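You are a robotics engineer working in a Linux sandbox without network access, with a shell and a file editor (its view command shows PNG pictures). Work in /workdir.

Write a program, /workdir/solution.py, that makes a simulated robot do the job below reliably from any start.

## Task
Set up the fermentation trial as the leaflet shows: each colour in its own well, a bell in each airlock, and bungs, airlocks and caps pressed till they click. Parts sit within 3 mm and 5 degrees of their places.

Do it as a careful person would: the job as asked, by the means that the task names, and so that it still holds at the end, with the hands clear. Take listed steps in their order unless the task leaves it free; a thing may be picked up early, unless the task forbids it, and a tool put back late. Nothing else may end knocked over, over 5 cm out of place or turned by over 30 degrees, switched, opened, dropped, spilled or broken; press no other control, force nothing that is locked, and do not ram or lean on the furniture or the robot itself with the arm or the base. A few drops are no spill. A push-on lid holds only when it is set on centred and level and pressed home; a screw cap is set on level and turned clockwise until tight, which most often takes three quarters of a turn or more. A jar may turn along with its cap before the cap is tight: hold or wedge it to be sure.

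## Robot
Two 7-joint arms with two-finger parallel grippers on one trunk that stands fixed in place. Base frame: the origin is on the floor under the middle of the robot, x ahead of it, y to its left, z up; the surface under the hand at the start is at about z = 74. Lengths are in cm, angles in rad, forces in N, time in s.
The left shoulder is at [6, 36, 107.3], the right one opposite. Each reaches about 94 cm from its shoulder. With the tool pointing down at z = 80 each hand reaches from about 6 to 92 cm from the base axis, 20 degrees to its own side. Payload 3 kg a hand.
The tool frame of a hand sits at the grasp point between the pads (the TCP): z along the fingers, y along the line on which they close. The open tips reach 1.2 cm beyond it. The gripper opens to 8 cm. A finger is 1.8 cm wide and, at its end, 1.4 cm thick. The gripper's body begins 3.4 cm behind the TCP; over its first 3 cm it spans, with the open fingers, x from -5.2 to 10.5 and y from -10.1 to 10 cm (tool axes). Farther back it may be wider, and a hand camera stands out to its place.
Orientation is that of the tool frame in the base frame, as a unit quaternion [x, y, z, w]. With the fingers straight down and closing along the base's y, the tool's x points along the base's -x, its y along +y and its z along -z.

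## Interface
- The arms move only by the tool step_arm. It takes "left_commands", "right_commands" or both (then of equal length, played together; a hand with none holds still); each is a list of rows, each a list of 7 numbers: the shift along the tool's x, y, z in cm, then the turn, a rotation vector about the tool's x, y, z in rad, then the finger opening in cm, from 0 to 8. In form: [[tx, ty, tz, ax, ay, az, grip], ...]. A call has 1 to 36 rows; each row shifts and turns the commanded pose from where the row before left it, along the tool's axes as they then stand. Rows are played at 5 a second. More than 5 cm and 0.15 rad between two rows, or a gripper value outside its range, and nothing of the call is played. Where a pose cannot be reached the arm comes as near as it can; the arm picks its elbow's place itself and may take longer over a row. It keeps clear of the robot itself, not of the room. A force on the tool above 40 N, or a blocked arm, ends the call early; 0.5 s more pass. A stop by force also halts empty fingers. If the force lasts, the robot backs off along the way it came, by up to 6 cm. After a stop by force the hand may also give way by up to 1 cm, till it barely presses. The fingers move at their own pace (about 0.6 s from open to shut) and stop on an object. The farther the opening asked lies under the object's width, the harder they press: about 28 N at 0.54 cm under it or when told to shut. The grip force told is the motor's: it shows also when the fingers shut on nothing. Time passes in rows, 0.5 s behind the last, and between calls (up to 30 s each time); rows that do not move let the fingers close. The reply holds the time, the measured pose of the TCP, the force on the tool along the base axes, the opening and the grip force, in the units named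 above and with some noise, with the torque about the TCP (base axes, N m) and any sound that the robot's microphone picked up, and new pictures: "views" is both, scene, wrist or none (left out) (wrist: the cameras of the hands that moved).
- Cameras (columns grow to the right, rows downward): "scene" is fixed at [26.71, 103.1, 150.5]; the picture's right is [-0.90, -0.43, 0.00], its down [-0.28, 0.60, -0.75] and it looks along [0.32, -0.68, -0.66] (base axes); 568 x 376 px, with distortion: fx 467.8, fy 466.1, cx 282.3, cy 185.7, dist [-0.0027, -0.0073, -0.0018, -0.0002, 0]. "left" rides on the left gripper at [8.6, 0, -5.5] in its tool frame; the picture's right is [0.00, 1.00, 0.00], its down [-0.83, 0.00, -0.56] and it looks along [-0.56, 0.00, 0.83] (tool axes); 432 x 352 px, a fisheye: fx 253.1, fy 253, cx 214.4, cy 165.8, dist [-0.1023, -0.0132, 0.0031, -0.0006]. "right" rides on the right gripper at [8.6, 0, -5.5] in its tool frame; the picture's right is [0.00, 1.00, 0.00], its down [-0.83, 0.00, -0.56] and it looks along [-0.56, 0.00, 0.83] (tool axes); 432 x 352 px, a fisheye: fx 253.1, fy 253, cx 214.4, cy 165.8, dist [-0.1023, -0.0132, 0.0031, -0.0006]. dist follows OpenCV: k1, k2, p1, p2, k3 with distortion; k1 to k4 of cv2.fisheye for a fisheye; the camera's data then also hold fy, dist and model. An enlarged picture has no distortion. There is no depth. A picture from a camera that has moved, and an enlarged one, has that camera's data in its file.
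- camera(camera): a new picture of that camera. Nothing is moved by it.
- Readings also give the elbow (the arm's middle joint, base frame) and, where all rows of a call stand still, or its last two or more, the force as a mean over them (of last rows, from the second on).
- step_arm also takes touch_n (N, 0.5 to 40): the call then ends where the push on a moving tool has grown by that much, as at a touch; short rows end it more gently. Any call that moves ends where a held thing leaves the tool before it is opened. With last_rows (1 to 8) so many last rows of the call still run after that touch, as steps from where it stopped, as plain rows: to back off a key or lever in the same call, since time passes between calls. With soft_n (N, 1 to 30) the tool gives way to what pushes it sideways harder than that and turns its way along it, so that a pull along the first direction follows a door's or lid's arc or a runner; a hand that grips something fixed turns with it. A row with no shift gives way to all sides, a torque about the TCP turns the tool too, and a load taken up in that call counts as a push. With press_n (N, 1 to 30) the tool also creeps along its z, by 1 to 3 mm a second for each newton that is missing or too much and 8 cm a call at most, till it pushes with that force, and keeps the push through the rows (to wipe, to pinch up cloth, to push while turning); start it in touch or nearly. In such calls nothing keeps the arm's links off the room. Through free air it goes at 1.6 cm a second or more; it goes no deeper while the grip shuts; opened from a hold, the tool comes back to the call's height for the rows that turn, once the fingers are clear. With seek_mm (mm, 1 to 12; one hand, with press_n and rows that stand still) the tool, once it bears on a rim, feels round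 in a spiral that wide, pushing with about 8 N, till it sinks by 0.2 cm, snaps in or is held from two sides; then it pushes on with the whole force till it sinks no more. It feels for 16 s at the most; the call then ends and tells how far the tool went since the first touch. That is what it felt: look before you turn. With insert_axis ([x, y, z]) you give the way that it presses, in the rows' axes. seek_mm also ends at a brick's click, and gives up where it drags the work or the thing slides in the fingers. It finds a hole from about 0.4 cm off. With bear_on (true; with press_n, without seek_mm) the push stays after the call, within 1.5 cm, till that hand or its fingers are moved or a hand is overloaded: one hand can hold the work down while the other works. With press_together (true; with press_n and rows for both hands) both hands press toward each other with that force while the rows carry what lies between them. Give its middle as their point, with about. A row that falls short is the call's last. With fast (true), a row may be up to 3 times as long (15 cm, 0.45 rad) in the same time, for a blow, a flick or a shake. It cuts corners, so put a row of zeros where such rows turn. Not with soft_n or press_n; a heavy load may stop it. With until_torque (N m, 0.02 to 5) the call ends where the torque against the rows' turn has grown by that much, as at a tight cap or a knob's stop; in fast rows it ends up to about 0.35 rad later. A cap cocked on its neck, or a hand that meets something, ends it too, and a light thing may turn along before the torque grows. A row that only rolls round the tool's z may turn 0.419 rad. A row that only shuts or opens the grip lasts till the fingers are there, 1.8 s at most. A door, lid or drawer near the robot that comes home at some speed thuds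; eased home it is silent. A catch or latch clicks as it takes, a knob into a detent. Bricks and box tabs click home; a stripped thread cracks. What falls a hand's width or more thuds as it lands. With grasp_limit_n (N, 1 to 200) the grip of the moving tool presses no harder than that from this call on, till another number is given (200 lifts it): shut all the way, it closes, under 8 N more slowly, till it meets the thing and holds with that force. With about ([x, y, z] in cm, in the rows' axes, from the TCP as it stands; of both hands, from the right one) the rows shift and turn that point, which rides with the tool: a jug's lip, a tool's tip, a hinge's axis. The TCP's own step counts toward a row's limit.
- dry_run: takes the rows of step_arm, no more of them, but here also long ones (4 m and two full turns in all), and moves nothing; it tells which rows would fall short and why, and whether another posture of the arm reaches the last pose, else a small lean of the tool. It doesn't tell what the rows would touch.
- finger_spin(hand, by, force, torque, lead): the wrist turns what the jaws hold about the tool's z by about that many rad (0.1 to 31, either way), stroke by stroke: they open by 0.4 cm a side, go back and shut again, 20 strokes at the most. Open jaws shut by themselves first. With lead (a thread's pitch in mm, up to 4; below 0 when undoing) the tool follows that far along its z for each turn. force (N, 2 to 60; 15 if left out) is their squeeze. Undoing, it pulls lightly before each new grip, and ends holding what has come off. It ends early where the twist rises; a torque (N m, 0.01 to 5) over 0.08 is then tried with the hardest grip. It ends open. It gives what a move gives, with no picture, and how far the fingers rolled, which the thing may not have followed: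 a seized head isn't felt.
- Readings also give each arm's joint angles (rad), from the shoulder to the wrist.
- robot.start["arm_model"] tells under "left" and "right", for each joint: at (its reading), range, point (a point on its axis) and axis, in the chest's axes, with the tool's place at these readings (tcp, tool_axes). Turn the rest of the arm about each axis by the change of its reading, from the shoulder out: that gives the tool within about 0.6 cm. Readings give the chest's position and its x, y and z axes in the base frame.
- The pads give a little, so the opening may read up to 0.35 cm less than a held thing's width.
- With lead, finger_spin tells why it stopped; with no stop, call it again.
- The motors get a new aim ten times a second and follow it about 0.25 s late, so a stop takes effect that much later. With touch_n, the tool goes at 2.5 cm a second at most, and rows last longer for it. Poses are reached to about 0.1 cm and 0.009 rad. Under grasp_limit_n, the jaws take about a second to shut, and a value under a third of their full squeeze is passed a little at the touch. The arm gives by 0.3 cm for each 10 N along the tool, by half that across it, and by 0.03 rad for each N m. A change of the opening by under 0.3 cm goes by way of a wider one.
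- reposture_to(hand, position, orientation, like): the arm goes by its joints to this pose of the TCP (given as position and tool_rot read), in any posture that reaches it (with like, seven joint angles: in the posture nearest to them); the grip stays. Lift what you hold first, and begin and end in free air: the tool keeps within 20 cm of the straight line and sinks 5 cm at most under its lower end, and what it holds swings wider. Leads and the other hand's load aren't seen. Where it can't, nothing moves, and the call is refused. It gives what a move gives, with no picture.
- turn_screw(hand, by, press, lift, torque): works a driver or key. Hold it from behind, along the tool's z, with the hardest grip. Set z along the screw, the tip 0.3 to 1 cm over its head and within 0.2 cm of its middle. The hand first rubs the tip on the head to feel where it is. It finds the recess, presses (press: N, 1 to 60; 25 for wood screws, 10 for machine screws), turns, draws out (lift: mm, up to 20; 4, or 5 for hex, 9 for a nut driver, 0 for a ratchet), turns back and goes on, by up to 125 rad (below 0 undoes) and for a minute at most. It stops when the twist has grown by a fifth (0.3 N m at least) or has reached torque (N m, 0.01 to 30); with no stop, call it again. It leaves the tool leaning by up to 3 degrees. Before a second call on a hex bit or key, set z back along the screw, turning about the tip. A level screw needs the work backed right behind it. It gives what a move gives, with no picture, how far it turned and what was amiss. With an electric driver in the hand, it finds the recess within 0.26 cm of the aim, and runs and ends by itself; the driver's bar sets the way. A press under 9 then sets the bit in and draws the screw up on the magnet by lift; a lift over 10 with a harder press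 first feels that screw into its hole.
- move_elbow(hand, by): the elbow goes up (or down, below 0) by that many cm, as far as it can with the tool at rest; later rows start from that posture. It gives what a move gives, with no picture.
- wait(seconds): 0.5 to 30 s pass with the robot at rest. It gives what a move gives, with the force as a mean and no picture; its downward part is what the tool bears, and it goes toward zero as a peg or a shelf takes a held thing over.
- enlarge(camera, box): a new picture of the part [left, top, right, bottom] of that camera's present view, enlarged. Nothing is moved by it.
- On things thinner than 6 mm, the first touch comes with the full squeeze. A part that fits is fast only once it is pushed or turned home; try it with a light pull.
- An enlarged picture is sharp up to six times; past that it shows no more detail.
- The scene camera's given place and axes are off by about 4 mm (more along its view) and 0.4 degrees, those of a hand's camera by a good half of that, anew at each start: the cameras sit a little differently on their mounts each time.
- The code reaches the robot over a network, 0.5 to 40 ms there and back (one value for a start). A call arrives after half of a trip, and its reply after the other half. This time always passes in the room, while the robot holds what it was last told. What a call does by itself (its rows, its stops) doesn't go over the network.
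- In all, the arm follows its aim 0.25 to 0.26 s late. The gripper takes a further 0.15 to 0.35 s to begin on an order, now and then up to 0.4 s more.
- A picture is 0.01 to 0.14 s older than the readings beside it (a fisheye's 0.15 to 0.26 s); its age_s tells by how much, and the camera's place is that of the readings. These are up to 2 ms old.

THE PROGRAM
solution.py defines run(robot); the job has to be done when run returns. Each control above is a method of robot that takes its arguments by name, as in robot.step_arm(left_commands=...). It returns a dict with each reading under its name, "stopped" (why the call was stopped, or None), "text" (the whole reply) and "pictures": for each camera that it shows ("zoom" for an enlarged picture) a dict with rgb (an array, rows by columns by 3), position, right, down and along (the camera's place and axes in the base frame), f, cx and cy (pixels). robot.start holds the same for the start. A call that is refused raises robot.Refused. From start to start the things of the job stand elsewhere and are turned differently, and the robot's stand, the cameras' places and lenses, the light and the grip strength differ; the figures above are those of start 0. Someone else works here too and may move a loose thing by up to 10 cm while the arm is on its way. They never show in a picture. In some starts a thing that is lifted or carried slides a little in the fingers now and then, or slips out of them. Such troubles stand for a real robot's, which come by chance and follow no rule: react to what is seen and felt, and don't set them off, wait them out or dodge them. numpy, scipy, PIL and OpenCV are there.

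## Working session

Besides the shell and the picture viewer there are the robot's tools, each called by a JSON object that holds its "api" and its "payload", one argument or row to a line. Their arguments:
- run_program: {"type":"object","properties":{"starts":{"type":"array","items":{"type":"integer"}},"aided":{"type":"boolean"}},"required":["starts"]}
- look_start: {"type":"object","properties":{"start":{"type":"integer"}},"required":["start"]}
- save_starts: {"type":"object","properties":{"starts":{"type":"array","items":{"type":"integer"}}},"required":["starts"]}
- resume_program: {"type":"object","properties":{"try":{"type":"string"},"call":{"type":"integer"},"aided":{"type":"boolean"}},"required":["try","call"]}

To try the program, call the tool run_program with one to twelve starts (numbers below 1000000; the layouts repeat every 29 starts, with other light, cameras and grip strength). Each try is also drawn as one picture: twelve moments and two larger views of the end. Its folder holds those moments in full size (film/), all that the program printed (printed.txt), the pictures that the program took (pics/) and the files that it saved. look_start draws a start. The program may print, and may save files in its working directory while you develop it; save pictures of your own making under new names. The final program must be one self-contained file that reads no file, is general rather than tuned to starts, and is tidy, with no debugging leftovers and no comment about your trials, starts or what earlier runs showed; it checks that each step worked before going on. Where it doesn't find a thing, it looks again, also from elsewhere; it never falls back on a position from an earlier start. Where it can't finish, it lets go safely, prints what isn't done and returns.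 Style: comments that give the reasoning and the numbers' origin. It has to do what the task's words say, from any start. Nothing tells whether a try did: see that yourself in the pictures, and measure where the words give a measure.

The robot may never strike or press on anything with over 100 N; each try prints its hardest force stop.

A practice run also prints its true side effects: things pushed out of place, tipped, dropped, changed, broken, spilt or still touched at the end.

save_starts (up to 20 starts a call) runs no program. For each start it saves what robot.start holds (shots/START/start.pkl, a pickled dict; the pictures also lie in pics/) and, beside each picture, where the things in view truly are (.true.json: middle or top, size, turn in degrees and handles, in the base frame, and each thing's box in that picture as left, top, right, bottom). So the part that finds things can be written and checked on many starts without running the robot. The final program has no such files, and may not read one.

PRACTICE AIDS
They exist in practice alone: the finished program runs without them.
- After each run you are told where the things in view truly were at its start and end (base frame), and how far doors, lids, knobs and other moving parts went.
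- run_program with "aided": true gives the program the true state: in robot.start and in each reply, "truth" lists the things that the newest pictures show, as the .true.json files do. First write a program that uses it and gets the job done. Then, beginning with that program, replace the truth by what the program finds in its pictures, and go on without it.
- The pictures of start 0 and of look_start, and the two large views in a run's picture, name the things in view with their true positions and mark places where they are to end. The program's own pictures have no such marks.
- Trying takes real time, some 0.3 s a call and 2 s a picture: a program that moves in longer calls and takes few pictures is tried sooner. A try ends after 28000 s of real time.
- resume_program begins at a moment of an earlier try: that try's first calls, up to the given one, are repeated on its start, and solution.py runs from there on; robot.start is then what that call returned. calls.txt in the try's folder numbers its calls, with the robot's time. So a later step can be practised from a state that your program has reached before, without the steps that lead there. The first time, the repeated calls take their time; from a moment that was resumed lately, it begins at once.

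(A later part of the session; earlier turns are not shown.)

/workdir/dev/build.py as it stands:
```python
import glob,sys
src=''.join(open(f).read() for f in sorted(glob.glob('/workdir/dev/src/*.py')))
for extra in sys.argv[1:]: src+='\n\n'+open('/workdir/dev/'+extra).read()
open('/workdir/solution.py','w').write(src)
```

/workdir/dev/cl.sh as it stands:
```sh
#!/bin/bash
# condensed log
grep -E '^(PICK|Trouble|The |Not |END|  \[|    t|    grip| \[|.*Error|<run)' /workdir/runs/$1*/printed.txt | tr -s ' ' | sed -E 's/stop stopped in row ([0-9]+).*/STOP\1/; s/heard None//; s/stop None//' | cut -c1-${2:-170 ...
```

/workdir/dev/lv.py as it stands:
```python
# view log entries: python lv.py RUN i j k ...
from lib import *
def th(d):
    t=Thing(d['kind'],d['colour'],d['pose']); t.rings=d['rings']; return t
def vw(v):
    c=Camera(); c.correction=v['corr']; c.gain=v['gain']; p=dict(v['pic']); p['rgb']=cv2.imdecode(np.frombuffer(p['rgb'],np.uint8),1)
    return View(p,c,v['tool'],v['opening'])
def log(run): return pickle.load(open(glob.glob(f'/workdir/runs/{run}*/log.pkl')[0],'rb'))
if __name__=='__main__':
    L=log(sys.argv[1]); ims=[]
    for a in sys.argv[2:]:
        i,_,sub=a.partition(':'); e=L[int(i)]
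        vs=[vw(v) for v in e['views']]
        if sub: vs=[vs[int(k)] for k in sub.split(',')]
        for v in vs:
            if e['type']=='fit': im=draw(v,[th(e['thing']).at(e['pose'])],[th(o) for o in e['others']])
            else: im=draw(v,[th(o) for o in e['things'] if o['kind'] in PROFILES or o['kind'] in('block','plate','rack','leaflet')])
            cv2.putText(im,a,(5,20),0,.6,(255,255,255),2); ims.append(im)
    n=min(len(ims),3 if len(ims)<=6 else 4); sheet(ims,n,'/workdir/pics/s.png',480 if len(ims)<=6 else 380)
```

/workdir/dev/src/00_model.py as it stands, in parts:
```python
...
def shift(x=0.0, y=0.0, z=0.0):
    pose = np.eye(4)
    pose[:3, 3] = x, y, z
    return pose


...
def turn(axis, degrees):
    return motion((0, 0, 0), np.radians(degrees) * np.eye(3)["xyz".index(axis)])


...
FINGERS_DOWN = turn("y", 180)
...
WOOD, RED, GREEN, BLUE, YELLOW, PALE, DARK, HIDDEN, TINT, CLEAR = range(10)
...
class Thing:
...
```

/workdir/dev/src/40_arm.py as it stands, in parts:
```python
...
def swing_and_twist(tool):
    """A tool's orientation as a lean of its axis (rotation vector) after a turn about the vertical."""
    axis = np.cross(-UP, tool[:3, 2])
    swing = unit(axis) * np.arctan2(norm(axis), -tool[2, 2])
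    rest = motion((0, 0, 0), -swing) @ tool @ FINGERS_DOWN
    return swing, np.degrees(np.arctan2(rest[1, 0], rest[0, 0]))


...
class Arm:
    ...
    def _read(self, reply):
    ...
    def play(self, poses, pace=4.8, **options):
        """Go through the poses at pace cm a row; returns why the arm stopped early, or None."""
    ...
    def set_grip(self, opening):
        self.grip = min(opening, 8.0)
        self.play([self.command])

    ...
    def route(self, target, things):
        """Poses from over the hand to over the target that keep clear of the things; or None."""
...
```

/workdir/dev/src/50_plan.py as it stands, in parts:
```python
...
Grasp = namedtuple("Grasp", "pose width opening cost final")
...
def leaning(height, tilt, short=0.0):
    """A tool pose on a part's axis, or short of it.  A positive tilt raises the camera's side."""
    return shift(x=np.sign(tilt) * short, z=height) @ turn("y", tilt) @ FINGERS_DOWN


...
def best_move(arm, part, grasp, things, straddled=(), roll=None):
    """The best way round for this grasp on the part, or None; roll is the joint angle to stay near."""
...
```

```bash
cd /workdir/runs; grep -E "^    t[0-9]+ " 021*/printed.txt | cut -c1-110; sed -n '140,175p' 021*/calls.txt | tr '\n' ';'
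```

```text
    t189 left {'touch_n': 4.5} left [-0.08  0.06  0.13] F [0.3, 0.1, -0.3] open 4.81 heard None stop None
    t204 left {'touch_n': 4} left [-0.1  -0.05 -0.67] F [-0.4, -1.0, 0.3] open 3.1 heard None stop stopped in 
    t222 left {'touch_n': 4.5} left [ 0.01 -0.03 -0.06] F [0.5, -0.2, 1.3] open 5.04 heard None stop None
    t235 left {'touch_n': 10} left [-0.01  0.07 -1.31] F [-0.7, 0.0, 0.0] open 3.14 heard snap stop stopped in
    t248 left {'touch_n': 10} left [ 0.   -0.04 -2.02] F [-0.7, 0.2, -0.2] open 3.14 heard None stop stopped i
    t251 left {'touch_n': 26} left [-0.08 -0.05 -2.7 ] F [0.1, -0.6, 0.3] open 3.11 heard None stop stopped in
    t269 left {'touch_n': 4.5} left [ 0.08 -0.04  0.07] F [-0.2, 0.7, 0.2] open 4.96 heard None stop None
    t283 left {'touch_n': 10} left [-0.11 -0.04 -1.25] F [0.4, 0.5, 0.2] open 3.21 heard snap stop stopped in 
    t295 left {'touch_n': 10} left [-0.04  0.07 -1.97] F [-0.3, 0.3, -1.0] open 3.21 heard None stop stopped i
    t298 left {'touch_n': 26} left [-0.06  0.01 -3.05] F [-0.3, -1.2, 2.0] open 3.2 heard pop stop stopped in 
    t309 left {'touch_n': 26} left [-0.39  0.04 -3.01] F [-0.7, -0.2, 2.5] open 3.2 heard None stop stopped in
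    t323 left {'touch_n': 26} left [-0.38  0.06 -2.95] F [-1.5, 0.8, 4.1] open 3.2 heard None stop stopped in 
    t338 left {'touch_n': 26} left [-0.22  0.05 -2.12] F [0.6, 0.4, 3.9] open 1.21 heard None stop stopped in 
140 265.1 s wait;141 265.1 s camera;142 265.3 s enlarge;143 266.5 s step_arm;144 269.4 s step_arm;145 271.0 s step_arm;146 272.5 s step_arm;147 275.4 s step_arm;148 276.9 s wait;149 276.9 s enlarge;150 277.2 s enlarge;151 278.4 s step_arm;152 282.6 s step_arm;153 282.6 s camera;154 283.3 s step_arm;155 284.0 s step_arm;156 284.7 s step_arm;157 285.5 s step_arm;158 286.2 s step_arm;159 286.9 s step_arm;160 287.6 s step_arm;161 288.3 s step_arm;162 289.1 s step_arm;163 289.8 s step_arm;164 290.5 s step_arm;165 291.2 s step_arm;166 291.2 s camera;167 295.3 s step_arm;168 298.1 s step_arm;169 298.1 s camera;170 298.8 s step_arm;171 299.6 s step_arm;172 300.3 s step_arm;173 301.0 s step_arm;174 301.7 s step_arm;175 302.4 s step_arm;
```

```bash
cd /workdir/dev; cat > x_h.py <<'E'
class H:
    def __init__(s,robot,name='left',grip=0.0):
        s.a=Arm.__new__(Arm); a=s.a; a.robot=robot; a.name=name; a.side=1 if name=='left' else -1; a.grip=grip; a.sounds=[]; a.held=None; a._read(robot.start); a.command=a.tool; a.doubt=np.ones(2); s.robot=robot
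        np.set_printoptions(suppress=True,linewidth=200)
    def raw(s,tag):
        a=s.a; r=a.reply; print('>>',tag,'t',r['time_s'],a.tool[:3,3].round(2),'F',r[a.name+'_contact_force'],'T',r[a.name+'_wrist_torque'],'open',a.opening,'heard',r.get('heard'),'stop' if r['stopped'] else '')
    def go(s,tag,pose,**k): s.a.play([pose],**k); s.raw(tag)
    def truth(s,key='green'):
        r=s.robot.camera(camera='scene'); print('   truth',[(t['name'][6:],t.get('centre'),t.get('tilt')) for t in r['truth'] if key in t['name'] and t['centre'][2]>79])
    def weigh(s,tag):
        s.a._read(s.robot.wait(seconds=2.0)); s.raw(tag)
E
cat > x_p2.py <<'E'
def run(robot):
    h=H(robot); a=h.a; home=a.tool.copy(); h.raw('start'); h.truth()
    for n in (14,18,22,26,26,30):
        h.go(f'press {n}',shift(z=-3)@home,pace=0.15,touch_n=n)
        if a.reply.get('heard'): break
    h.truth()
    h.go('lift',shift(z=4)@home,pace=0.5); h.weigh('weigh'); h.truth(); robot.camera(camera='left')
    h.go('down',shift(z=-2)@home,pace=0.2,touch_n=10); h.truth()
    h.go('down',shift(z=-2)@home,pace=0.2,touch_n=18); h.truth()
    h.go('lift',shift(z=1)@home,pace=0.5); h.weigh('weigh'); h.truth()
E
python build.py x_h.py x_p2.py
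```

```text
(no output)
```

{"api": "resume_program", "payload": {
  "try": "021_start0",
  "call": 152,
  "aided": true
}}

```text
start 0: the program ran to its end; ended at 302 s after 15 calls; force stops 0; side effects: ft green lock is still touched; picture: runs/022_start0/film.png
truly, at the start (base frame, cm): bottle block middle [65.5, 20.0, 79.9], turned -90.0 degrees; neck plate middle [78.8, 17.5, 76.0], turned -85.0 degrees; red label bottle middle [67.5, 74.1, 79.9], turned 67.0 degrees; airlock bell middle [57.1, -22.3, 75.4], turned 53.0 degrees; green label bottle middle [58.1, 48.4, 79.9], turned 6.0 degrees; airlock bell middle [39.0, -6.1, 75.4], turned -107.0 degrees; blue label bottle middle [78.4, 63.4, 79.9], turned 150.0 degrees; airlock bell middle [44.1, -5.9, 75.4], turned 52.0 degrees; red bung middle [55.2, 27.2, 75.5], turned -74.0 degrees; red airlock middle [51.0, 17.3, 77.7], turned -98.0 degrees; red dust cap middle [42.8, 10.2, 74.7], turned -25.0 degrees; green bung middle [66.5, 39.5, 75.5], turned 10.0 degrees; green airlock middle [66.2, -0.1, 77.7], turned 27.0 degrees; green dust cap middle [68.8, -29.5, 74.7], turned -119.0 degrees; blue bung middle [70.7, 45.7, 75.5], turned 27.0 degrees; blue airlock middle [71.7, -2.7, 77.7], turned 0.0 degrees
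truly, at the end (base frame, cm): bottle block middle [65.5, 20.0, 79.9], turned -90.0 degrees; neck plate middle [78.8, 17.5, 76.0], turned -85.0 degrees; red label bottle middle [67.5, 74.1, 79.9], turned 67.0 degrees; airlock bell middle [57.1, -22.3, 75.4], turned 53.0 degrees; green label bottle middle [65.5, 20.1, 80.7], turned -28.0 degrees; airlock bell middle [39.0, -6.1, 75.4], turned -107.0 degrees; blue label bottle middle [78.4, 63.4, 79.9], turned 150.0 degrees; airlock bell middle [44.1, -5.9, 75.4], turned 52.0 degrees; red bung middle [55.2, 27.2, 75.5], turned -74.0 degrees; red airlock middle [51.0, 17.3, 77.7], turned -98.0 degrees; red dust cap middle [42.8, 10.2, 74.7], turned -25.0 degrees; green bung middle [65.4, 20.2, 87.4], turned -8.0 degrees; green airlock middle [65.5, 20.2, 90.5], turned 46.0 degrees; green dust cap middle [68.8, -29.5, 74.7], turned -119.0 degrees; blue bung middle [70.7, 45.7, 75.5], turned 27.0 degrees; blue airlock middle [71.7, -2.7, 77.7], turned 0.0 degrees
>> start t 282.6 [65.55 20.11 91.95] F [0.5, 0.5, 0.1] T [0.05, -0.02, 0.02] open 3.2 heard snap stop
   truth [('label bottle', [65.5, 20.1, 80.7], 0), ('bung', [65.6, 20.1, 86.6], 0), ('airlock', [65.6, 20.1, 89.6], 0)]
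>> press 14 t 284.4 [65.58 20.06 91.95] F [-0.5, 0.0, 0.6] T [-0.01, 0.01, 0.01] open 3.2 heard None stop
>> press 18 t 286.7 [65.54 20.04 92.02] F [0.0, 0.3, 2.0] T [0.03, 0.0, 0.01] open 3.2 heard pop stop
   truth [('label bottle', [65.5, 20.0, 80.7], 0), ('bung', [65.5, 20.0, 86.7], 1), ('airlock', [65.6, 20.0, 89.7], 1)]
>> lift t 288.8 [65.58 20.19 95.82] F [0.4, 1.5, -0.1] T [0.03, 0.0, 0.03] open 3.21 heard None 
>> weigh t 291.4 [65.56 20.18 95.78] F [-0.2, 0.0, -0.6] T [0.01, 0.02, -0.01] open 3.21 heard None 
   truth [('label bottle', [65.4, 20.1, 80.7], 0), ('bung', [65.6, 20.2, 90.4], 1), ('airlock', [65.6, 20.2, 93.5], 1)]
>> down t 296.9 [65.51 20.16 91.94] F [0.5, 0.2, 0.3] T [0.02, -0.01, -0.02] open 3.21 heard None stop
   truth [('label bottle', [65.5, 20.1, 80.7], 0), ('bung', [65.5, 20.1, 86.6], 0), ('airlock', [65.5, 20.2, 89.6], 0)]
>> down t 298.7 [65.48 20.14 92.02] F [-0.1, -0.8, 3.8] T [-0.05, -0.05, 0.01] open 3.21 heard None stop
   truth [('label bottle', [65.5, 20.1, 80.7], 0), ('bung', [65.5, 20.1, 86.7], 1), ('airlock', [65.5, 20.1, 89.7], 1)]
>> lift t 299.7 [65.48 20.21 92.75] F [0.5, -1.2, -0.6] T [-0.01, -0.01, 0.0] open 3.21 heard None 
>> weigh t 302.2 [65.5  20.23 92.77] F [0.1, 0.0, 0.4] T [-0.03, -0.01, -0.01] open 3.21 heard None 
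   truth [('label bottle', [65.5, 20.1, 80.7], 0), ('bung', [65.4, 20.2, 87.4], 1), ('airlock', [65.5, 20.2, 90.5], 1)]
```

```bash
cd /workdir/runs; cat 022*/printed.txt | cut -c1-220
```

```text
>> start t 282.6 [65.55 20.11 91.95] F [0.5, 0.5, 0.1] T [0.05, -0.02, 0.02] open 3.2 heard snap stop
   truth [('label bottle', [65.5, 20.1, 80.7], 0), ('bung', [65.6, 20.1, 86.6], 0), ('airlock', [65.6, 20.1, 89.6], 0)]
>> press 14 t 284.4 [65.58 20.06 91.95] F [-0.5, 0.0, 0.6] T [-0.01, 0.01, 0.01] open 3.2 heard None stop
>> press 18 t 286.7 [65.54 20.04 92.02] F [0.0, 0.3, 2.0] T [0.03, 0.0, 0.01] open 3.2 heard pop stop
   truth [('label bottle', [65.5, 20.0, 80.7], 0), ('bung', [65.5, 20.0, 86.7], 1), ('airlock', [65.6, 20.0, 89.7], 1)]
>> lift t 288.8 [65.58 20.19 95.82] F [0.4, 1.5, -0.1] T [0.03, 0.0, 0.03] open 3.21 heard None 
>> weigh t 291.4 [65.56 20.18 95.78] F [-0.2, 0.0, -0.6] T [0.01, 0.02, -0.01] open 3.21 heard None 
   truth [('label bottle', [65.4, 20.1, 80.7], 0), ('bung', [65.6, 20.2, 90.4], 1), ('airlock', [65.6, 20.2, 93.5], 1)]
>> down t 296.9 [65.51 20.16 91.94] F [0.5, 0.2, 0.3] T [0.02, -0.01, -0.02] open 3.21 heard None stop
   truth [('label bottle', [65.5, 20.1, 80.7], 0), ('bung', [65.5, 20.1, 86.6], 0), ('airlock', [65.5, 20.2, 89.6], 0)]
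>> down t 298.7 [65.48 20.14 92.02] F [-0.1, -0.8, 3.8] T [-0.05, -0.05, 0.01] open 3.21 heard None stop
   truth [('label bottle', [65.5, 20.1, 80.7], 0), ('bung', [65.5, 20.1, 86.7], 1), ('airlock', [65.5, 20.1, 89.7], 1)]
>> lift t 299.7 [65.48 20.21 92.75] F [0.5, -1.2, -0.6] T [-0.01, -0.01, 0.0] open 3.21 heard None 
>> weigh t 302.2 [65.5  20.23 92.77] F [0.1, 0.0, 0.4] T [-0.03, -0.01, -0.01] open 3.21 heard None 
   truth [('label bottle', [65.5, 20.1, 80.7], 0), ('bung', [65.4, 20.2, 87.4], 1), ('airlock', [65.5, 20.2, 90.5], 1)]
```

```bash
cd /workdir/dev; cat > x_p2.py <<'E'
def run(robot):
    h=H(robot); a=h.a; home=a.tool.copy()
    def pop():
        for n in (18,22): h.go(f'press {n}',shift(z=-3)@home,pace=0.15,touch_n=n)
    def test(up=0.8):
        h.go('lift',shift(z=up)@home,pace=0.5); h.weigh('weigh'); h.truth()
    test(); h.go('down 4',shift(z=-2)@home,pace=0.15,touch_n=4)
    print('A: pop, no lift, press 8'); pop(); h.go('down 8',shift(z=-2)@home,pace=0.15,touch_n=8); test()
    print('B: after 0.8 lift, press 8'); h.go('down 8',shift(z=-2)@home,pace=0.15,touch_n=8); test(2.0)
    print('C: after 2.0 lift, press 8'); h.go('down 8',shift(z=-2)@home,pace=0.15,touch_n=8); test(4.0)
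    print('D: after 4.0 lift, press 8'); h.go('down 8',shift(z=-2)@home,pace=0.15,touch_n=8); test()
E
python build.py x_h.py x_p2.py
```

```text
(no output)
```

{"api": "resume_program", "payload": {
  "try": "021_start0",
  "call": 152,
  "aided": true
}}

```text
start 0: the program ran to its end; ended at 323 s after 22 calls; force stops 0; side effects: ft green lock is still touched; picture: runs/023_start0/film.png
truly, at the start (base frame, cm): bottle block middle [65.5, 20.0, 79.9], turned -90.0 degrees; neck plate middle [78.8, 17.5, 76.0], turned -85.0 degrees; red label bottle middle [67.5, 74.1, 79.9], turned 67.0 degrees; airlock bell middle [57.1, -22.3, 75.4], turned 53.0 degrees; green label bottle middle [58.1, 48.4, 79.9], turned 6.0 degrees; airlock bell middle [39.0, -6.1, 75.4], turned -107.0 degrees; blue label bottle middle [78.4, 63.4, 79.9], turned 150.0 degrees; airlock bell middle [44.1, -5.9, 75.4], turned 52.0 degrees; red bung middle [55.2, 27.2, 75.5], turned -74.0 degrees; red airlock middle [51.0, 17.3, 77.7], turned -98.0 degrees; red dust cap middle [42.8, 10.2, 74.7], turned -25.0 degrees; green bung middle [66.5, 39.5, 75.5], turned 10.0 degrees; green airlock middle [66.2, -0.1, 77.7], turned 27.0 degrees; green dust cap middle [68.8, -29.5, 74.7], turned -119.0 degrees; blue bung middle [70.7, 45.7, 75.5], turned 27.0 degrees; blue airlock middle [71.7, -2.7, 77.7], turned 0.0 degrees
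truly, at the end (base frame, cm): bottle block middle [65.5, 20.0, 79.9], turned -90.0 degrees; neck plate middle [78.8, 17.5, 76.0], turned -85.0 degrees; red label bottle middle [67.5, 74.1, 79.9], turned 67.0 degrees; airlock bell middle [57.1, -22.3, 75.4], turned 53.0 degrees; green label bottle middle [65.4, 20.1, 80.7], turned -28.0 degrees; airlock bell middle [39.0, -6.1, 75.4], turned -107.0 degrees; blue label bottle middle [78.4, 63.4, 79.9], turned 150.0 degrees; airlock bell middle [44.1, -5.9, 75.4], turned 52.0 degrees; red bung middle [55.2, 27.2, 75.5], turned -74.0 degrees; red airlock middle [51.0, 17.3, 77.7], turned -98.0 degrees; red dust cap middle [42.8, 10.2, 74.7], turned -25.0 degrees; green bung middle [65.4, 20.2, 87.4], turned -8.0 degrees; green airlock middle [65.5, 20.2, 90.4], turned 46.0 degrees; green dust cap middle [68.8, -29.5, 74.7], turned -119.0 degrees; blue bung middle [70.7, 45.7, 75.5], turned 27.0 degrees; blue airlock middle [71.7, -2.7, 77.7], turned 0.0 degrees
>> lift t 283.5 [65.45 20.07 92.59] F [-0.1, 0.5, -1.4] T [-0.03, -0.05, -0.01] open 3.2 heard None 
>> weigh t 286.0 [65.46 20.08 92.65] F [-0.2, -1.1, -1.1] T [0.02, -0.06, -0.03] open 3.2 heard None 
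   truth [('label bottle', [65.4, 20.0, 81.4], 0), ('bung', [65.5, 20.0, 87.3], 0), ('airlock', [65.5, 20.1, 90.3], 0)]
>> down 4 t 288.2 [65.48 20.06 91.95] F [0.4, 0.1, -0.1] T [0.01, 0.0, -0.01] open 3.2 heard None stop
A: pop, no lift, press 8
>> press 18 t 290.4 [65.62 20.05 92.  ] F [0.1, -0.8, 2.4] T [-0.02, -0.06, 0.02] open 3.22 heard pop stop
>> press 22 t 293.0 [65.58 20.11 91.97] F [-0.1, 0.7, 3.2] T [-0.01, -0.02, -0.02] open 3.22 heard None stop
>> down 8 t 294.4 [65.49 20.12 91.93] F [-0.5, 0.1, 1.4] T [0.0, -0.01, -0.02] open 3.22 heard None stop
>> lift t 295.3 [65.5  20.15 92.62] F [1.1, -0.1, -0.4] T [-0.02, -0.01, -0.01] open 3.22 heard None 
>> weigh t 297.8 [65.5  20.14 92.63] F [0.1, -0.3, -0.5] T [-0.01, -0.04, 0.0] open 3.22 heard None 
   truth [('label bottle', [65.4, 20.1, 80.7], 0), ('bung', [65.4, 20.2, 87.3], 1), ('airlock', [65.5, 20.1, 90.3], 1)]
B: after 0.8 lift, press 8
>> down 8 t 300.0 [65.58 20.09 91.91] F [1.0, -0.3, 1.3] T [-0.01, 0.0, 0.0] open 3.22 heard None stop
>> lift t 301.5 [65.46 20.04 93.97] F [-0.2, -0.1, -0.4] T [0.0, -0.01, 0.0] open 3.22 heard None 
>> weigh t 304.1 [65.47 20.03 93.95] F [0.0, -0.5, 0.0] T [0.03, 0.0, 0.01] open 3.22 heard None 
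   truth [('label bottle', [65.5, 20.1, 80.7], 0), ('bung', [65.4, 20.0, 88.6], 1), ('airlock', [65.5, 20.0, 91.7], 1)]
C: after 2.0 lift, press 8
>> down 8 t 308.2 [65.65 20.06 91.9 ] F [0.7, -0.5, 1.0] T [0.0, -0.02, -0.02] open 3.22 heard None stop
>> lift t 310.5 [65.56 20.12 95.93] F [0.4, 0.0, -1.0] T [-0.01, -0.01, 0.01] open 3.22 heard None 
>> weigh t 313.0 [65.55 20.12 95.9 ] F [0.2, 0.5, -0.1] T [-0.03, -0.03, 0.03] open 3.22 heard None 
   truth [('label bottle', [65.5, 20.1, 80.7], 0), ('bung', [65.5, 20.2, 90.6], 1), ('airlock', [65.6, 20.1, 93.6], 1)]
D: after 4.0 lift, press 8
>> down 8 t 319.8 [65.36 20.11 91.93] F [0.0, -0.7, 2.2] T [-0.02, -0.05, 0.02] open 3.22 heard None stop
>> lift t 320.7 [65.46 20.17 92.71] F [0.3, -1.2, -0.2] T [0.03, -0.02, 0.02] open 3.22 heard None 
>> weigh t 323.2 [65.47 20.16 92.71] F [0.4, -0.7, -0.5] T [-0.04, 0.0, -0.03] open 3.22 heard None 
   truth [('label bottle', [65.4, 20.1, 80.7], 0), ('bung', [65.4, 20.2, 87.4], 1), ('airlock', [65.5, 20.2, 90.4], 1)]
```

```bash
cd /workdir/runs; cat $(ls -d 0* | tail -1)/printed.txt | cut -c1-220 | head -12
```

```text
>> lift t 283.5 [65.45 20.07 92.59] F [-0.1, 0.5, -1.4] T [-0.03, -0.05, -0.01] open 3.2 heard None 
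>> weigh t 286.0 [65.46 20.08 92.65] F [-0.2, -1.1, -1.1] T [0.02, -0.06, -0.03] open 3.2 heard None 
   truth [('label bottle', [65.4, 20.0, 81.4], 0), ('bung', [65.5, 20.0, 87.3], 0), ('airlock', [65.5, 20.1, 90.3], 0)]
>> down 4 t 288.2 [65.48 20.06 91.95] F [0.4, 0.1, -0.1] T [0.01, 0.0, -0.01] open 3.2 heard None stop
A: pop, no lift, press 8
>> press 18 t 290.4 [65.62 20.05 92.  ] F [0.1, -0.8, 2.4] T [-0.02, -0.06, 0.02] open 3.22 heard pop stop
>> press 22 t 293.0 [65.58 20.11 91.97] F [-0.1, 0.7, 3.2] T [-0.01, -0.02, -0.02] open 3.22 heard None stop
>> down 8 t 294.4 [65.49 20.12 91.93] F [-0.5, 0.1, 1.4] T [0.0, -0.01, -0.02] open 3.22 heard None stop
>> lift t 295.3 [65.5  20.15 92.62] F [1.1, -0.1, -0.4] T [-0.02, -0.01, -0.01] open 3.22 heard None 
>> weigh t 297.8 [65.5  20.14 92.63] F [0.1, -0.3, -0.5] T [-0.01, -0.04, 0.0] open 3.22 heard None 
   truth [('label bottle', [65.4, 20.1, 80.7], 0), ('bung', [65.4, 20.2, 87.3], 1), ('airlock', [65.5, 20.1, 90.3], 1)]
B: after 0.8 lift, press 8
```

```bash
cd /workdir/dev; cat > x_p2.py <<'E'
def run(robot):
    h=H(robot); a=h.a; home=a.tool.copy()
    def test(up=0.8):
        h.go('lift',shift(z=up)@home,pace=0.5); h.truth()
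    ax=[*map(float,-a.tool[2,:3])]
    print('steady: step down 0.1 at a time')
    for i in range(1,14):
        a.play([shift(z=-0.1*i)@home]); a.command=shift(z=-0.1*i)@home; h.raw(f'step {i}')
        if a.reply.get('heard') or a.reply['left_contact_force'][2]>32: break
    h.truth()
    a.play([shift(z=0.0)@home],pace=0.05); h.raw('slow release'); test()
    h.go('down 4',shift(z=-2)@home,pace=0.15,touch_n=4)
    for n in (18,22): h.go(f'press {n}',shift(z=-3)@home,pace=0.15,touch_n=n)
    print('far lift'); test(10); h.weigh('wait'); h.go('near',shift(z=2.5)@home,pace=1); h.go('down 8',shift(z=-2)@home,pace=0.15,touch_n=8)
    b=a.tool.copy()
    for i in range(1,10):
        a.play([shift(z=-0.1*i)@b]); a.command=shift(z=-0.1*i)@b; h.raw(f'step {i}')
        if a.reply.get('heard') or a.reply['left_contact_force'][2]>28: break
    h.truth(); test()
E
python build.py x_h.py x_p2.py
```

```text
(no output)
```

{"api": "resume_program", "payload": {
  "try": "021_start0",
  "call": 152,
  "aided": true
}}

```text
start 0: the program ran to its end; ended at 327 s after 37 calls; force stops 0; side effects: ft green lock is still touched; picture: runs/024_start0/film.png
truly, at the start (base frame, cm): bottle block middle [65.5, 20.0, 79.9], turned -90.0 degrees; neck plate middle [78.8, 17.5, 76.0], turned -85.0 degrees; red label bottle middle [67.5, 74.1, 79.9], turned 67.0 degrees; airlock bell middle [57.1, -22.3, 75.4], turned 53.0 degrees; green label bottle middle [58.1, 48.4, 79.9], turned 6.0 degrees; airlock bell middle [39.0, -6.1, 75.4], turned -107.0 degrees; blue label bottle middle [78.4, 63.4, 79.9], turned 150.0 degrees; airlock bell middle [44.1, -5.9, 75.4], turned 52.0 degrees; red bung middle [55.2, 27.2, 75.5], turned -74.0 degrees;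 red airlock middle [51.0, 17.3, 77.7], turned -98.0 degrees; red dust cap middle [42.8, 10.2, 74.7], turned -25.0 degrees; green bung middle [66.5, 39.5, 75.5], turned 10.0 degrees; green airlock middle [66.2, -0.1, 77.7], turned 27.0 degrees; green dust cap middle [68.8, -29.5, 74.7], turned -119.0 degrees; blue bung middle [70.7, 45.7, 75.5], turned 27.0 degrees; blue airlock middle [71.7, -2.7, 77.7], turned 0.0 degrees
truly, at the end (base frame, cm): bottle block middle [65.5, 20.0, 79.9], turned -90.0 degrees; neck plate middle [78.8, 17.5, 76.0], turned -85.0 degrees; red label bottle middle [67.5, 74.1, 79.9], turned 67.0 degrees; airlock bell middle [57.1, -22.3, 75.4], turned 53.0 degrees; green label bottle middle [65.5, 20.1, 80.7], turned -27.0 degrees; airlock bell middle [39.0, -6.1, 75.4], turned -107.0 degrees; blue label bottle middle [78.4, 63.4, 79.9], turned 150.0 degrees; airlock bell middle [44.1, -5.9, 75.4], turned 52.0 degrees; red bung middle [55.2, 27.2, 75.5], turned -74.0 degrees; red airlock middle [51.0, 17.3, 77.7], turned -98.0 degrees; red dust cap middle [42.8, 10.2, 74.7], turned -25.0 degrees; green bung middle [65.4, 20.2, 87.3], turned -8.0 degrees; green airlock middle [65.5, 20.2, 90.3], turned 46.0 degrees; green dust cap middle [68.8, -29.5, 74.7], turned -119.0 degrees; blue bung middle [70.7, 45.7, 75.5], turned 27.0 degrees; blue airlock middle [71.7, -2.7, 77.7], turned 0.0 degrees
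.6, 20.0, 86.6], 0), ('airlock', [65.6, 20.0, 89.6], 0)]
>> slow release t 297.6 [65.4  20.09 91.92] F [0.8, -0.7, 0.1] T [-0.06, -0.04, -0.01] open 3.21 heard pop 
>> lift t 298.6 [65.53 20.07 92.77] F [0.0, 0.0, 0.0] T [0.0, -0.03, -0.01] open 3.21 heard None 
   truth [('label bottle', [65.5, 20.1, 80.7], 0), ('bung', [65.5, 20.1, 87.4], 1), ('airlock', [65.5, 20.1, 90.5], 1)]
>> down 4 t 300.7 [65.59 20.1  92.01] F [0.2, 0.0, 0.8] T [-0.02, -0.01, -0.03] open 3.21 heard None stop
>> press 18 t 302.9 [65.65 20.06 91.98] F [-1.2, 0.0, 2.4] T [-0.02, 0.11, 0.01] open 3.21 heard None stop
>> press 22 t 305.5 [65.65 20.04 91.95] F [0.0, -1.4, 3.4] T [-0.05, 0.0, 0.01] open 3.21 heard None stop
far lift
>> lift t 310.2 [ 65.59  20.14 101.93] F [-0.4, 0.2, -0.1] T [-0.01, -0.02, 0.0] open 3.21 heard None 
   truth [('label bottle', [65.5, 20.1, 80.7], 0), ('bung', [65.5, 20.2, 96.6], 1), ('airlock', [65.5, 20.2, 99.7], 1)]
>> wait t 312.7 [ 65.59  20.14 101.93] F [-0.1, -0.4, -0.1] T [0.0, 0.01, 0.0] open 3.21 heard None 
>> near t 314.8 [65.54 20.02 94.42] F [0.7, -0.3, -0.2] T [0.0, -0.02, 0.01] open 3.21 heard None 
>> down 8 t 319.5 [65.49 20.03 92.01] F [0.5, -0.2, 2.2] T [0.04, -0.01, -0.01] open 3.21 heard None stop
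>> step 1 t 320.2 [65.45 20.   91.98] F [0.7, -0.2, 4.5] T [0.03, -0.05, -0.03] open 3.21 heard None 
>> step 2 t 320.9 [65.45 19.99 91.9 ] F [0.6, 0.6, 5.1] T [0.0, -0.09, 0.0] open 3.21 heard None 
>> step 3 t 321.6 [65.52 19.98 91.92] F [-0.4, 0.3, 6.8] T [-0.03, -0.06, -0.01] open 3.21 heard None 
>> step 4 t 322.4 [65.54 20.01 91.92] F [-0.6, -0.1, 7.9] T [0.0, -0.05, -0.01] open 3.21 heard None 
>> step 5 t 323.1 [65.6  19.93 91.91] F [-1.2, 0.7, 10.7] T [-0.03, -0.06, -0.02] open 3.21 heard None 
>> step 6 t 323.8 [65.51 19.99 91.89] F [-1.1, -1.2, 11.9] T [-0.11, -0.11, 0.0] open 3.21 heard None 
>> step 7 t 324.5 [65.51 19.97 91.89] F [-2.2, 0.2, 13.1] T [-0.06, -0.07, -0.03] open 3.21 heard None 
>> step 8 t 325.2 [65.55 19.98 91.89] F [-2.7, 0.2, 17.4] T [-0.06, 0.05, 0.01] open 3.21 heard None 
>> step 9 t 325.9 [65.65 19.99 91.91] F [-3.2, -1.3, 19.1] T [-0.13, 0.08, -0.02] open 3.21 heard None 
   truth [('label bottle', [65.5, 20.0, 80.7], 1), ('bung', [65.6, 20.0, 86.6], 1), ('airlock', [65.6, 20.0, 89.6], 1)]
>> lift t 327.3 [65.51 20.21 92.57] F [0.7, -1.3, -0.4] T [0.0, 0.01, 0.02] open 3.22 heard None 
   truth [('label bottle', [65.5, 20.1, 80.7], 0), ('bung', [65.4, 20.2, 87.3], 1), ('airlock', [65.5, 20.2, 90.3], 1)]
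```

```bash
cd /workdir/runs; cat 024*/printed.txt | cut -c1-220 | head -17
```

```text
steady: step down 0.1 at a time
>> step 1 t 283.3 [65.43 20.14 91.93] F [-0.3, -0.5, 1.7] T [0.05, -0.08, -0.05] open 3.2 heard None 
>> step 2 t 284.0 [65.47 20.11 91.93] F [0.0, -0.6, 4.3] T [0.06, -0.06, -0.04] open 3.2 heard None 
>> step 3 t 284.7 [65.47 20.14 91.93] F [-0.4, -1.5, 6.2] T [0.01, -0.03, 0.02] open 3.2 heard None 
>> step 4 t 285.4 [65.51 20.12 91.94] F [-1.9, 0.6, 9.3] T [0.09, 0.01, 0.01] open 3.2 heard None 
>> step 5 t 286.1 [65.51 20.14 91.93] F [-1.7, -0.8, 9.3] T [0.07, 0.05, 0.03] open 3.2 heard None 
>> step 6 t 286.9 [65.55 20.1  91.94] F [-1.8, 0.3, 12.8] T [0.07, 0.08, -0.03] open 3.2 heard None 
>> step 7 t 287.6 [65.56 20.13 91.94] F [-2.8, -0.1, 14.0] T [0.02, 0.12, 0.0] open 3.2 heard None 
>> step 8 t 288.3 [65.52 20.1  91.93] F [-2.7, 0.1, 15.8] T [0.02, 0.08, 0.04] open 3.2 heard None 
>> step 9 t 289.0 [65.52 20.09 91.92] F [-2.9, 0.1, 17.4] T [0.07, 0.1, 0.0] open 3.2 heard None 
>> step 10 t 289.7 [65.54 20.08 91.92] F [-2.4, 0.0, 19.2] T [0.06, 0.13, 0.01] open 3.2 heard None 
>> step 11 t 290.4 [65.56 20.07 91.92] F [-3.9, 1.6, 20.6] T [0.09, 0.09, -0.01] open 3.21 heard None 
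>> step 12 t 291.2 [65.6  20.04 91.91] F [-4.2, 2.0, 23.2] T [0.02, 0.1, -0.03] open 3.21 heard None 
>> step 13 t 291.9 [65.6  20.01 91.9 ] F [-2.9, 1.5, 25.0] T [0.0, 0.09, -0.05] open 3.21 heard None 
   truth [('label bottle', [65.6, 20.0, 80.7], 0), ('bung', [65.6, 20.0, 86.6], 0), ('airlock', [65.6, 20.0, 89.6], 0)]
>> slow release t 297.6 [65.4  20.09 91.92] F [0.8, -0.7, 0.1] T [-0.06, -0.04, -0.01] open 3.21 heard pop 
>> lift t 298.6 [65.53 20.07 92.77] F [0.0, 0.0, 0.0] T [0.0, -0.03, -0.01] open 3.21 heard None 
```

```bash
cd /workdir/dev; cat > x_p2.py <<'E'
def run(robot):
    h=H(robot); a=h.a; home=a.tool.copy()
    a.set_grip(4.8); a.play([shift(z=6)@home],pace=1.5); a.set_grip(1.2)
    x,y=65.55,20.07
    yaw=swing_and_twist(home)[1]
    top=shift(x,y,93.25+1.2)@turn('z',yaw)@FINGERS_DOWN
    a.play([shift(z=2)@top],pace=1.5)
    popped=False
    for n in (10,14,18,22,26,26,26,30):
        h.go(f'top {n}',shift(z=-3)@top,pace=0.15,touch_n=n)
        if a.reply.get('heard'): popped=True; break
        a.play([shift(z=0.4)@top])
        if a.reply.get('heard'): h.raw('up'); popped=True; break
    a.play([shift(z=4)@top],pace=1.5); h.truth(); a.set_grip(4.8)
    if not popped:
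        a.play([shift(z=6)@home,home],pace=1.5); a.set_grip(0)
        for n in (10,10,10,14,14,18,22,26):
            h.go(f'held {n}',shift(z=-3)@home,pace=0.15,touch_n=n)
            if a.reply.get('heard'): break
        a.set_grip(4.8); a.play([shift(z=6)@home],pace=1.5)
    h.truth()
    # side grasp on the bung
    bung=Thing('bung',GREEN,shift(x,y,85.05))
    g=Grasp(leaning(2.45,70),3.29,5.0,0,True)
    a.roll=a.joints[6]
    m=best_move(a,bung,g,[Thing('airlock',GREEN,shift(x,y,86))],[ ]) or best_move(a,bung,g,[])
    print(m.cost,m.tool.round(2),m.roll)
    a.opening=4.8
    path=a.route(shift(z=12)@m.tool,[]); a.play(path); back=m.tool@shift(z=-5)
    a.play([shift(z=10)@back,back],pace=1.5,touch_n=5); h.go('in',m.tool,pace=1,touch_n=4); a.set_grip(0); h.raw('grip')
    h.go('bung 8',shift(z=-2)@m.tool,pace=0.15,touch_n=8)
    if not a.reply.get('heard'):
        h.go('up',shift(z=1.0)@m.tool,pace=0.3); h.truth(); h.go('bung 10',shift(z=-2)@m.tool,pace=0.15,touch_n=10)
    h.go('lift',shift(z=0.8)@m.tool,pace=0.3); h.truth()
E
python build.py x_h.py x_p2.py
```

```text
(no output)
```

{"api": "resume_program", "payload": {
  "try": "021_start0",
  "call": 152,
  "aided": true
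}}

```text
start 0: the program ran to its end; ended at 329 s after 26 calls; force stops 0; side effects: ft green bung is still touched; ft green lock is still touched; picture: runs/025_start0/film.png
truly, at the start (base frame, cm): bottle block middle [65.5, 20.0, 79.9], turned -90.0 degrees; neck plate middle [78.8, 17.5, 76.0], turned -85.0 degrees; red label bottle middle [67.5, 74.1, 79.9], turned 67.0 degrees; airlock bell middle [57.1, -22.3, 75.4], turned 53.0 degrees; green label bottle middle [58.1, 48.4, 79.9], turned 6.0 degrees; airlock bell middle [39.0, -6.1, 75.4], turned -107.0 degrees; blue label bottle middle [78.4, 63.4, 79.9], turned 150.0 degrees; airlock bell middle [44.1, -5.9, 75.4], turned 52.0 degrees; red bung middle [55.2, 27.2, 75.5], turned -74.0 degrees; red airlock middle [51.0, 17.3, 77.7], turned -98.0 degrees; red dust cap middle [42.8, 10.2, 74.7], turned -25.0 degrees; green bung middle [66.5, 39.5, 75.5], turned 10.0 degrees; green airlock middle [66.2, -0.1, 77.7], turned 27.0 degrees; green dust cap middle [68.8, -29.5, 74.7], turned -119.0 degrees; blue bung middle [70.7, 45.7, 75.5], turned 27.0 degrees; blue airlock middle [71.7, -2.7, 77.7], turned 0.0 degrees
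truly, at the end (base frame, cm): bottle block middle [65.5, 20.0, 79.9], turned -90.0 degrees; neck plate middle [78.8, 17.5, 76.0], turned -85.0 degrees; red label bottle middle [67.5, 74.1, 79.9], turned 67.0 degrees; airlock bell middle [57.1, -22.3, 75.4], turned 53.0 degrees; green label bottle middle [65.6, 20.0, 81.5], turned -27.0 degrees; airlock bell middle [39.0, -6.1, 75.4], turned -107.0 degrees; blue label bottle middle [78.4, 63.4, 79.9], turned 150.0 degrees; airlock bell middle [44.1, -5.9, 75.4], turned 52.0 degrees; red bung middle [55.2, 27.2, 75.5], turned -74.0 degrees; red airlock middle [51.0, 17.3, 77.7], turned -98.0 degrees; red dust cap middle [42.8, 10.2, 74.7], turned -25.0 degrees; green bung middle [65.5, 20.0, 87.3], turned -8.0 degrees; green airlock middle [65.5, 20.0, 90.4], turned 46.0 degrees; green dust cap middle [68.8, -29.5, 74.7], turned -119.0 degrees; blue bung middle [70.7, 45.7, 75.5], turned 27.0 degrees; blue airlock middle [71.7, -2.7, 77.7], turned 0.0 degrees
>> top 10 t 291.4 [65.62 20.02 94.55] F [-0.2, -0.1, 0.9] T [0.01, 0.0, 0.02] open 1.24 heard None stop
>> top 14 t 294.6 [65.49 20.05 94.55] F [0.1, 0.1, 0.4] T [-0.02, 0.03, 0.01] open 1.24 heard None stop
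>> top 18 t 297.9 [65.58 20.04 94.57] F [0.0, -0.5, -0.4] T [-0.01, -0.01, 0.01] open 1.24 heard None stop
>> top 22 t 301.4 [65.63 20.1  94.56] F [-0.2, -0.3, -0.4] T [0.0, -0.02, -0.02] open 1.24 heard None stop
>> top 26 t 305.2 [65.69 19.98 94.56] F [0.5, -0.2, 1.6] T [-0.01, 0.02, 0.02] open 1.24 heard None stop
>> top 26 t 309.2 [65.89 19.96 94.56] F [-0.3, 0.6, 1.7] T [0.02, 0.02, 0.0] open 1.24 heard pop stop
   truth [('label bottle', [65.5, 20.0, 80.7], 0), ('bung', [65.5, 20.0, 86.5], 0), ('airlock', [65.5, 20.0, 89.6], 0)]
   truth [('label bottle', [65.5, 20.0, 80.7], 0), ('bung', [65.5, 20.0, 86.5], 0), ('airlock', [65.5, 20.0, 89.6], 0)]
0.5270010828472849 [[-0.04  0.99 -0.1  65.55]
 [ 0.34  0.1   0.93 20.07]
 [ 0.94  0.   -0.34 87.5 ]
 [ 0.    0.    0.    1.  ]] -0.6850454545454543
>> in t 325.3 [65.54 20.11 87.51] F [0.8, 0.0, 0.1] T [-0.03, -0.03, 0.01] open 4.84 heard None 
>> grip t 326.4 [65.54 20.11 87.52] F [-0.6, 0.0, -0.2] T [-0.01, -0.01, -0.02] open 3.15 heard None 
>> bung 8 t 327.8 [65.56 20.05 87.54] F [0.0, -1.3, 0.9] T [0.0, -0.01, 0.0] open 3.15 heard snap stop
>> lift t 328.9 [65.53 20.1  88.29] F [-0.1, 0.6, -2.0] T [-0.02, 0.05, 0.0] open 3.15 heard None 
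   truth [('label bottle', [65.6, 20.0, 81.5], 0), ('bung', [65.5, 20.0, 87.3], 0), ('airlock', [65.5, 20.0, 90.4], 0)]
```

```bash
cd /workdir/runs; cat 025*/printed.txt | cut -c1-220 | head -19
```

```text
>> top 10 t 291.4 [65.62 20.02 94.55] F [-0.2, -0.1, 0.9] T [0.01, 0.0, 0.02] open 1.24 heard None stop
>> top 14 t 294.6 [65.49 20.05 94.55] F [0.1, 0.1, 0.4] T [-0.02, 0.03, 0.01] open 1.24 heard None stop
>> top 18 t 297.9 [65.58 20.04 94.57] F [0.0, -0.5, -0.4] T [-0.01, -0.01, 0.01] open 1.24 heard None stop
>> top 22 t 301.4 [65.63 20.1  94.56] F [-0.2, -0.3, -0.4] T [0.0, -0.02, -0.02] open 1.24 heard None stop
>> top 26 t 305.2 [65.69 19.98 94.56] F [0.5, -0.2, 1.6] T [-0.01, 0.02, 0.02] open 1.24 heard None stop
>> top 26 t 309.2 [65.89 19.96 94.56] F [-0.3, 0.6, 1.7] T [0.02, 0.02, 0.0] open 1.24 heard pop stop
   truth [('label bottle', [65.5, 20.0, 80.7], 0), ('bung', [65.5, 20.0, 86.5], 0), ('airlock', [65.5, 20.0, 89.6], 0)]
   truth [('label bottle', [65.5, 20.0, 80.7], 0), ('bung', [65.5, 20.0, 86.5], 0), ('airlock', [65.5, 20.0, 89.6], 0)]
0.5270010828472849 [[-0.04  0.99 -0.1  65.55]
 [ 0.34  0.1   0.93 20.07]
 [ 0.94  0.   -0.34 87.5 ]
 [ 0.    0.    0.    1.  ]] -0.6850454545454543
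>> in t 325.3 [65.54 20.11 87.51] F [0.8, 0.0, 0.1] T [-0.03, -0.03, 0.01] open 4.84 heard None 
>> grip t 326.4 [65.54 20.11 87.52] F [-0.6, 0.0, -0.2] T [-0.01, -0.01, -0.02] open 3.15 heard None 
>> bung 8 t 327.8 [65.56 20.05 87.54] F [0.0, -1.3, 0.9] T [0.0, -0.01, 0.0] open 3.15 heard snap stop
>> lift t 328.9 [65.53 20.1  88.29] F [-0.1, 0.6, -2.0] T [-0.02, 0.05, 0.0] open 3.15 heard None 
   truth [('label bottle', [65.6, 20.0, 81.5], 0), ('bung', [65.5, 20.0, 87.3], 0), ('airlock', [65.5, 20.0, 90.4], 0)]
```

```bash
cd /workdir/dev; ./cl.sh 020_start2 150 | head -58 | grep -v "grip\|'touch_n': 4.5" | awk '!(/measure_held/ && ++n%2==0)'; ./cl.sh 020_start9 150 | sed -n '/PICK t403/,/PICK t450/p'; python lv.py 020_start9 70 43 42
```

```text
 [4] t106 calibrate block sup 1.00/1464 d [ 0.04 0.11 -0.03] r [-0.002 0.002 0.027] at [59.8 6.51 79.87] cam [-0.142 -0.021 -0.469 -0.007 -0.003 0.002
 [5] t149 calibrate block sup 0.96/1476 d [ 0.14 -0.02 0.05] r [-0.001 0. -0.003] at [59.94 6.49 79.92] cam [ 0.103 -0.083 0.266 0.004 -0.005 0.007]
 [10] LOCATE 16 plate [89.2 5.8] 0.00 | red bung [48.1 21.9] 0.88 | red cap [ 65.6 -25.1] 0.87 | green bung [75.5 20.6] 0.82 | green cap [78. -3.7] 0.
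PICK t149 plate at [89.2 5.8 76. ] left cost 7.1 tilt 30 off [4.25 0.25] final False roll -2.6
 [12] t178 pick plate sup 0.98/183 d [0.14 0.21 0.02] r [ 0. 0. -0.001] at [89.32 6.02 76.02]
 [14] t195 measure_held plate sup 0.96/143 d [-0.26 0.01 -0.09] r [0.003 0.009 0.002] at [42.32 -0.12 87.04]
 t199 left {'touch_n': 2} left [ 0.04 -0.02 -0.48] F [-0.8, -0.1, -0.9] open 4.36  STOP9
PICK t202 green bottle at [78.5 43.5 79.9] left cost 0.5 tilt -0 off [0. 0.] final True roll 0.6
 [17] t234 pick green bottle sup 0.75/208 d [ 0.04 0.05 -0.03] r [-0.001 0. 0. ] at [78.53 43.5 79.84]
 [18] t248 measure_held green bottle sup 0.88/189 d [-0.04 0.05 -0.02] r [ 0.009 0.006 -0. ] at [62.81 6.47 92.6 ]
 [20] t248 seat block sup 1.00/132 d [ 0.17 0.19 -0.01] r [ 0. 0. -0.] at [59.94 6.55 79.91]
 t255 left {'touch_n': 4} left [ 0.02 0.05 -0.68] F [0.2, -0.3, 1.1] open 3.08  STOP17
 [21] t259 inspect green bottle sup 0.70/98 d [-0.01 0.05 -0. ] r [-0.002 -0.007 -0. ] at [59.92 6.59 80.68]
PICK t259 red bottle at [61.2 46.3 79.9] left cost 0.6 tilt -0 off [0. 0.] final True roll 0.6
 [23] t267 pick red bottle sup 0.77/211 d [-0.14 0.11 -0.02] r [ 0. 0. -0.] at [61.07 46.45 79.85]
 [24] t281 measure_held red bottle sup 0.74/190 d [-0.07 -0.03 -0.02] r [-0.002 0.009 -0. ] at [60.68 0.46 92.57]
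 [26] t281 seat block sup 1.00/89 d [ 0.02 0.01 -0.01] r [ 0.001 0. -0. ] at [59.96 6.56 79.9 ]
 t288 left {'touch_n': 4} left [ 0.1 0.07 -0.72] F [0.2, 0.0, 0.0] open 3.14  STOP17
 [27] t292 inspect red bottle sup 0.66/102 d [ 0.05 0.02 -0.19] r [-0.006 0.007 0. ] at [58.78 -1.84 80.5 ]
PICK t292 blue bottle at [88.1 28.9 79.9] left cost 1.8 tilt 20 off [0. 0.] final True roll -2.8
 [29] t304 pick blue bottle sup 0.67/204 d [ 0.12 0.18 -0. ] r [ 0. 0. -0.] at [88.17 29.07 79.87]
 [30] t318 measure_held blue bottle sup 0.81/172 d [-0.04 0.11 0.01] r [ 0.002 -0.004 0.001] at [53.78 13.65 88.13]
 [32] t318 seat block sup 1.00/99 d [-0.02 -0.09 -0. ] r [-0. -0. -0.] at [59.94 6.47 79.9 ]
 t323 left {'touch_n': 4} left [-0.07 0.01 -2.54] F [0.1, 0.3, -1.4] open 3.11  STOP7
 t341 left {'press_n': 8, 'seek_mm': 4} left [ 0.32 -0.42 1.99] F [3.8, -0.8, 5.9] open 3.03  
 [33] t346 inspect blue bottle sup 0.71/122 d [0.01 0.05 0.08] r [-0.01 0.004 -0. ] at [61.16 14.92 80.74]
PICK t346 plate at [42. -0. 74.4] right cost 1.1 tilt -0 off [0. 0.] final True roll -0.8
 [35] t358 pick plate sup 0.88/169 d [-0.29 -0.1 -0.01] r [-0.001 -0. 0.001] at [41.71 -0.1 74.39]
 [36] t371 measure_held plate sup 0.90/98 d [-0.01 0.08 0.01] r [-0.001 -0.003 -0.001] at [74.89 4.45 90.88]
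 [38] t371 seat block sup 0.99/150 d [-0.09 0.02 -0.01] r [0.001 0. 0.003] at [59.86 6.48 79.89]
 t379 right {'touch_n': 7} left [ 0.03 -0. -1.01] F [-0.6, 0.0, -0.6] open 5.43  STOP20
 [39] t383 inspect plate sup 0.97/136 d [-0.01 -0.04 0.12] r [-0.009 0.003 0. ] at [59.84 6.44 84.31]
PICK t383 green bung at [75.5 20.6 75.6] left cost 0.4 tilt -0 off [0. 0.] final True roll -0.4
 [41] t399 pick green bung sup 0.92/63 d [0.2 0. 0.01] r [-0. 0. -0.] at [75.74 20.58 75.56]
 [42] t410 measure_held green bung sup 0.85/59 d [-0. 0.1 -0.02] r [ 0.001 -0.001 -0. ] at [60.15 6.52 92.05]
 [44] t410 seat green bottle sup 0.72/39 d [0. 0.05 0. ] r [ 0. 0. -0.] at [59.93 6.59 80.69]
 t415 left {'touch_n': 10} left [-0.02 0.06 -1.35] F [0.2, 0.0, 0.2] open 3.22 heard snap STOP15
 [45] t420 inspect green bung sup 1.00/54 d [ 0.02 -0.03 0.06] r [-0.001 0.001 0. ] at [59.95 6.56 86.58]
PICK t420 red bung at [48.1 21.9 75.6] left cost 0.5 tilt 5 off [0. 0.] final True roll -0.3
 [47] t427 pick red bung sup 0.95/62 d [ 0.14 0.15 -0. ] r [0. 0. 0.] at [48.22 22.04 75.55]
PICK t403 plate at [46. -4. 74.4] left cost 1.0 tilt -0 off [0. 0.] final True roll -0.3
 [40] t409 pick plate sup 0.86/165 d [-0.01 0.01 0.02] r [ 0.001 0.001 -0. ] at [45.99 -3.99 74.42]
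 t413 left {'touch_n': 4.5} left [ 0.02 -0.15 0.03] F [-0.3, -0.1, -0.3] open 7.31  
 grip 5.45
 [41] t420 measure_held plate sup 0.88/91 d [-0.01 0.11 -0.02] r [ 0. -0.004 -0. ] at [55.99 0.67 90.99]
 [42] t420 measure_held plate sup 0.90/90 d [ 0.06 0.13 -0.07] r [-0.001 0.003 0.003] at [56. 0.75 91.04]
 [43] t420 seat block sup 1.00/156 d [ 0.02 -0.03 0. ] r [ 0. 0. -0.001] at [70.79 3.42 79.94]
 t426 left {'touch_n': 7} left [-0.04 0.08 -2.54] F [-0.3, 0.3, -2.4] open 5.45  STOP12
 t445 left {'press_n': 8, 'seek_mm': 4} left [0.29 0.12 1.9 ] F [12.5, -7.1, 5.0] open 5.47  
 [44] t450 inspect plate sup 0.97/129 d [-0.24 0.01 -0.02] r [0.001 0.001 0. ] at [70.54 3.43 84.22]
PICK t450 green bung at [53.7 19.9 75.6] left cost 0.5 tilt 5 off [0. 0.] final True roll -0.6
```

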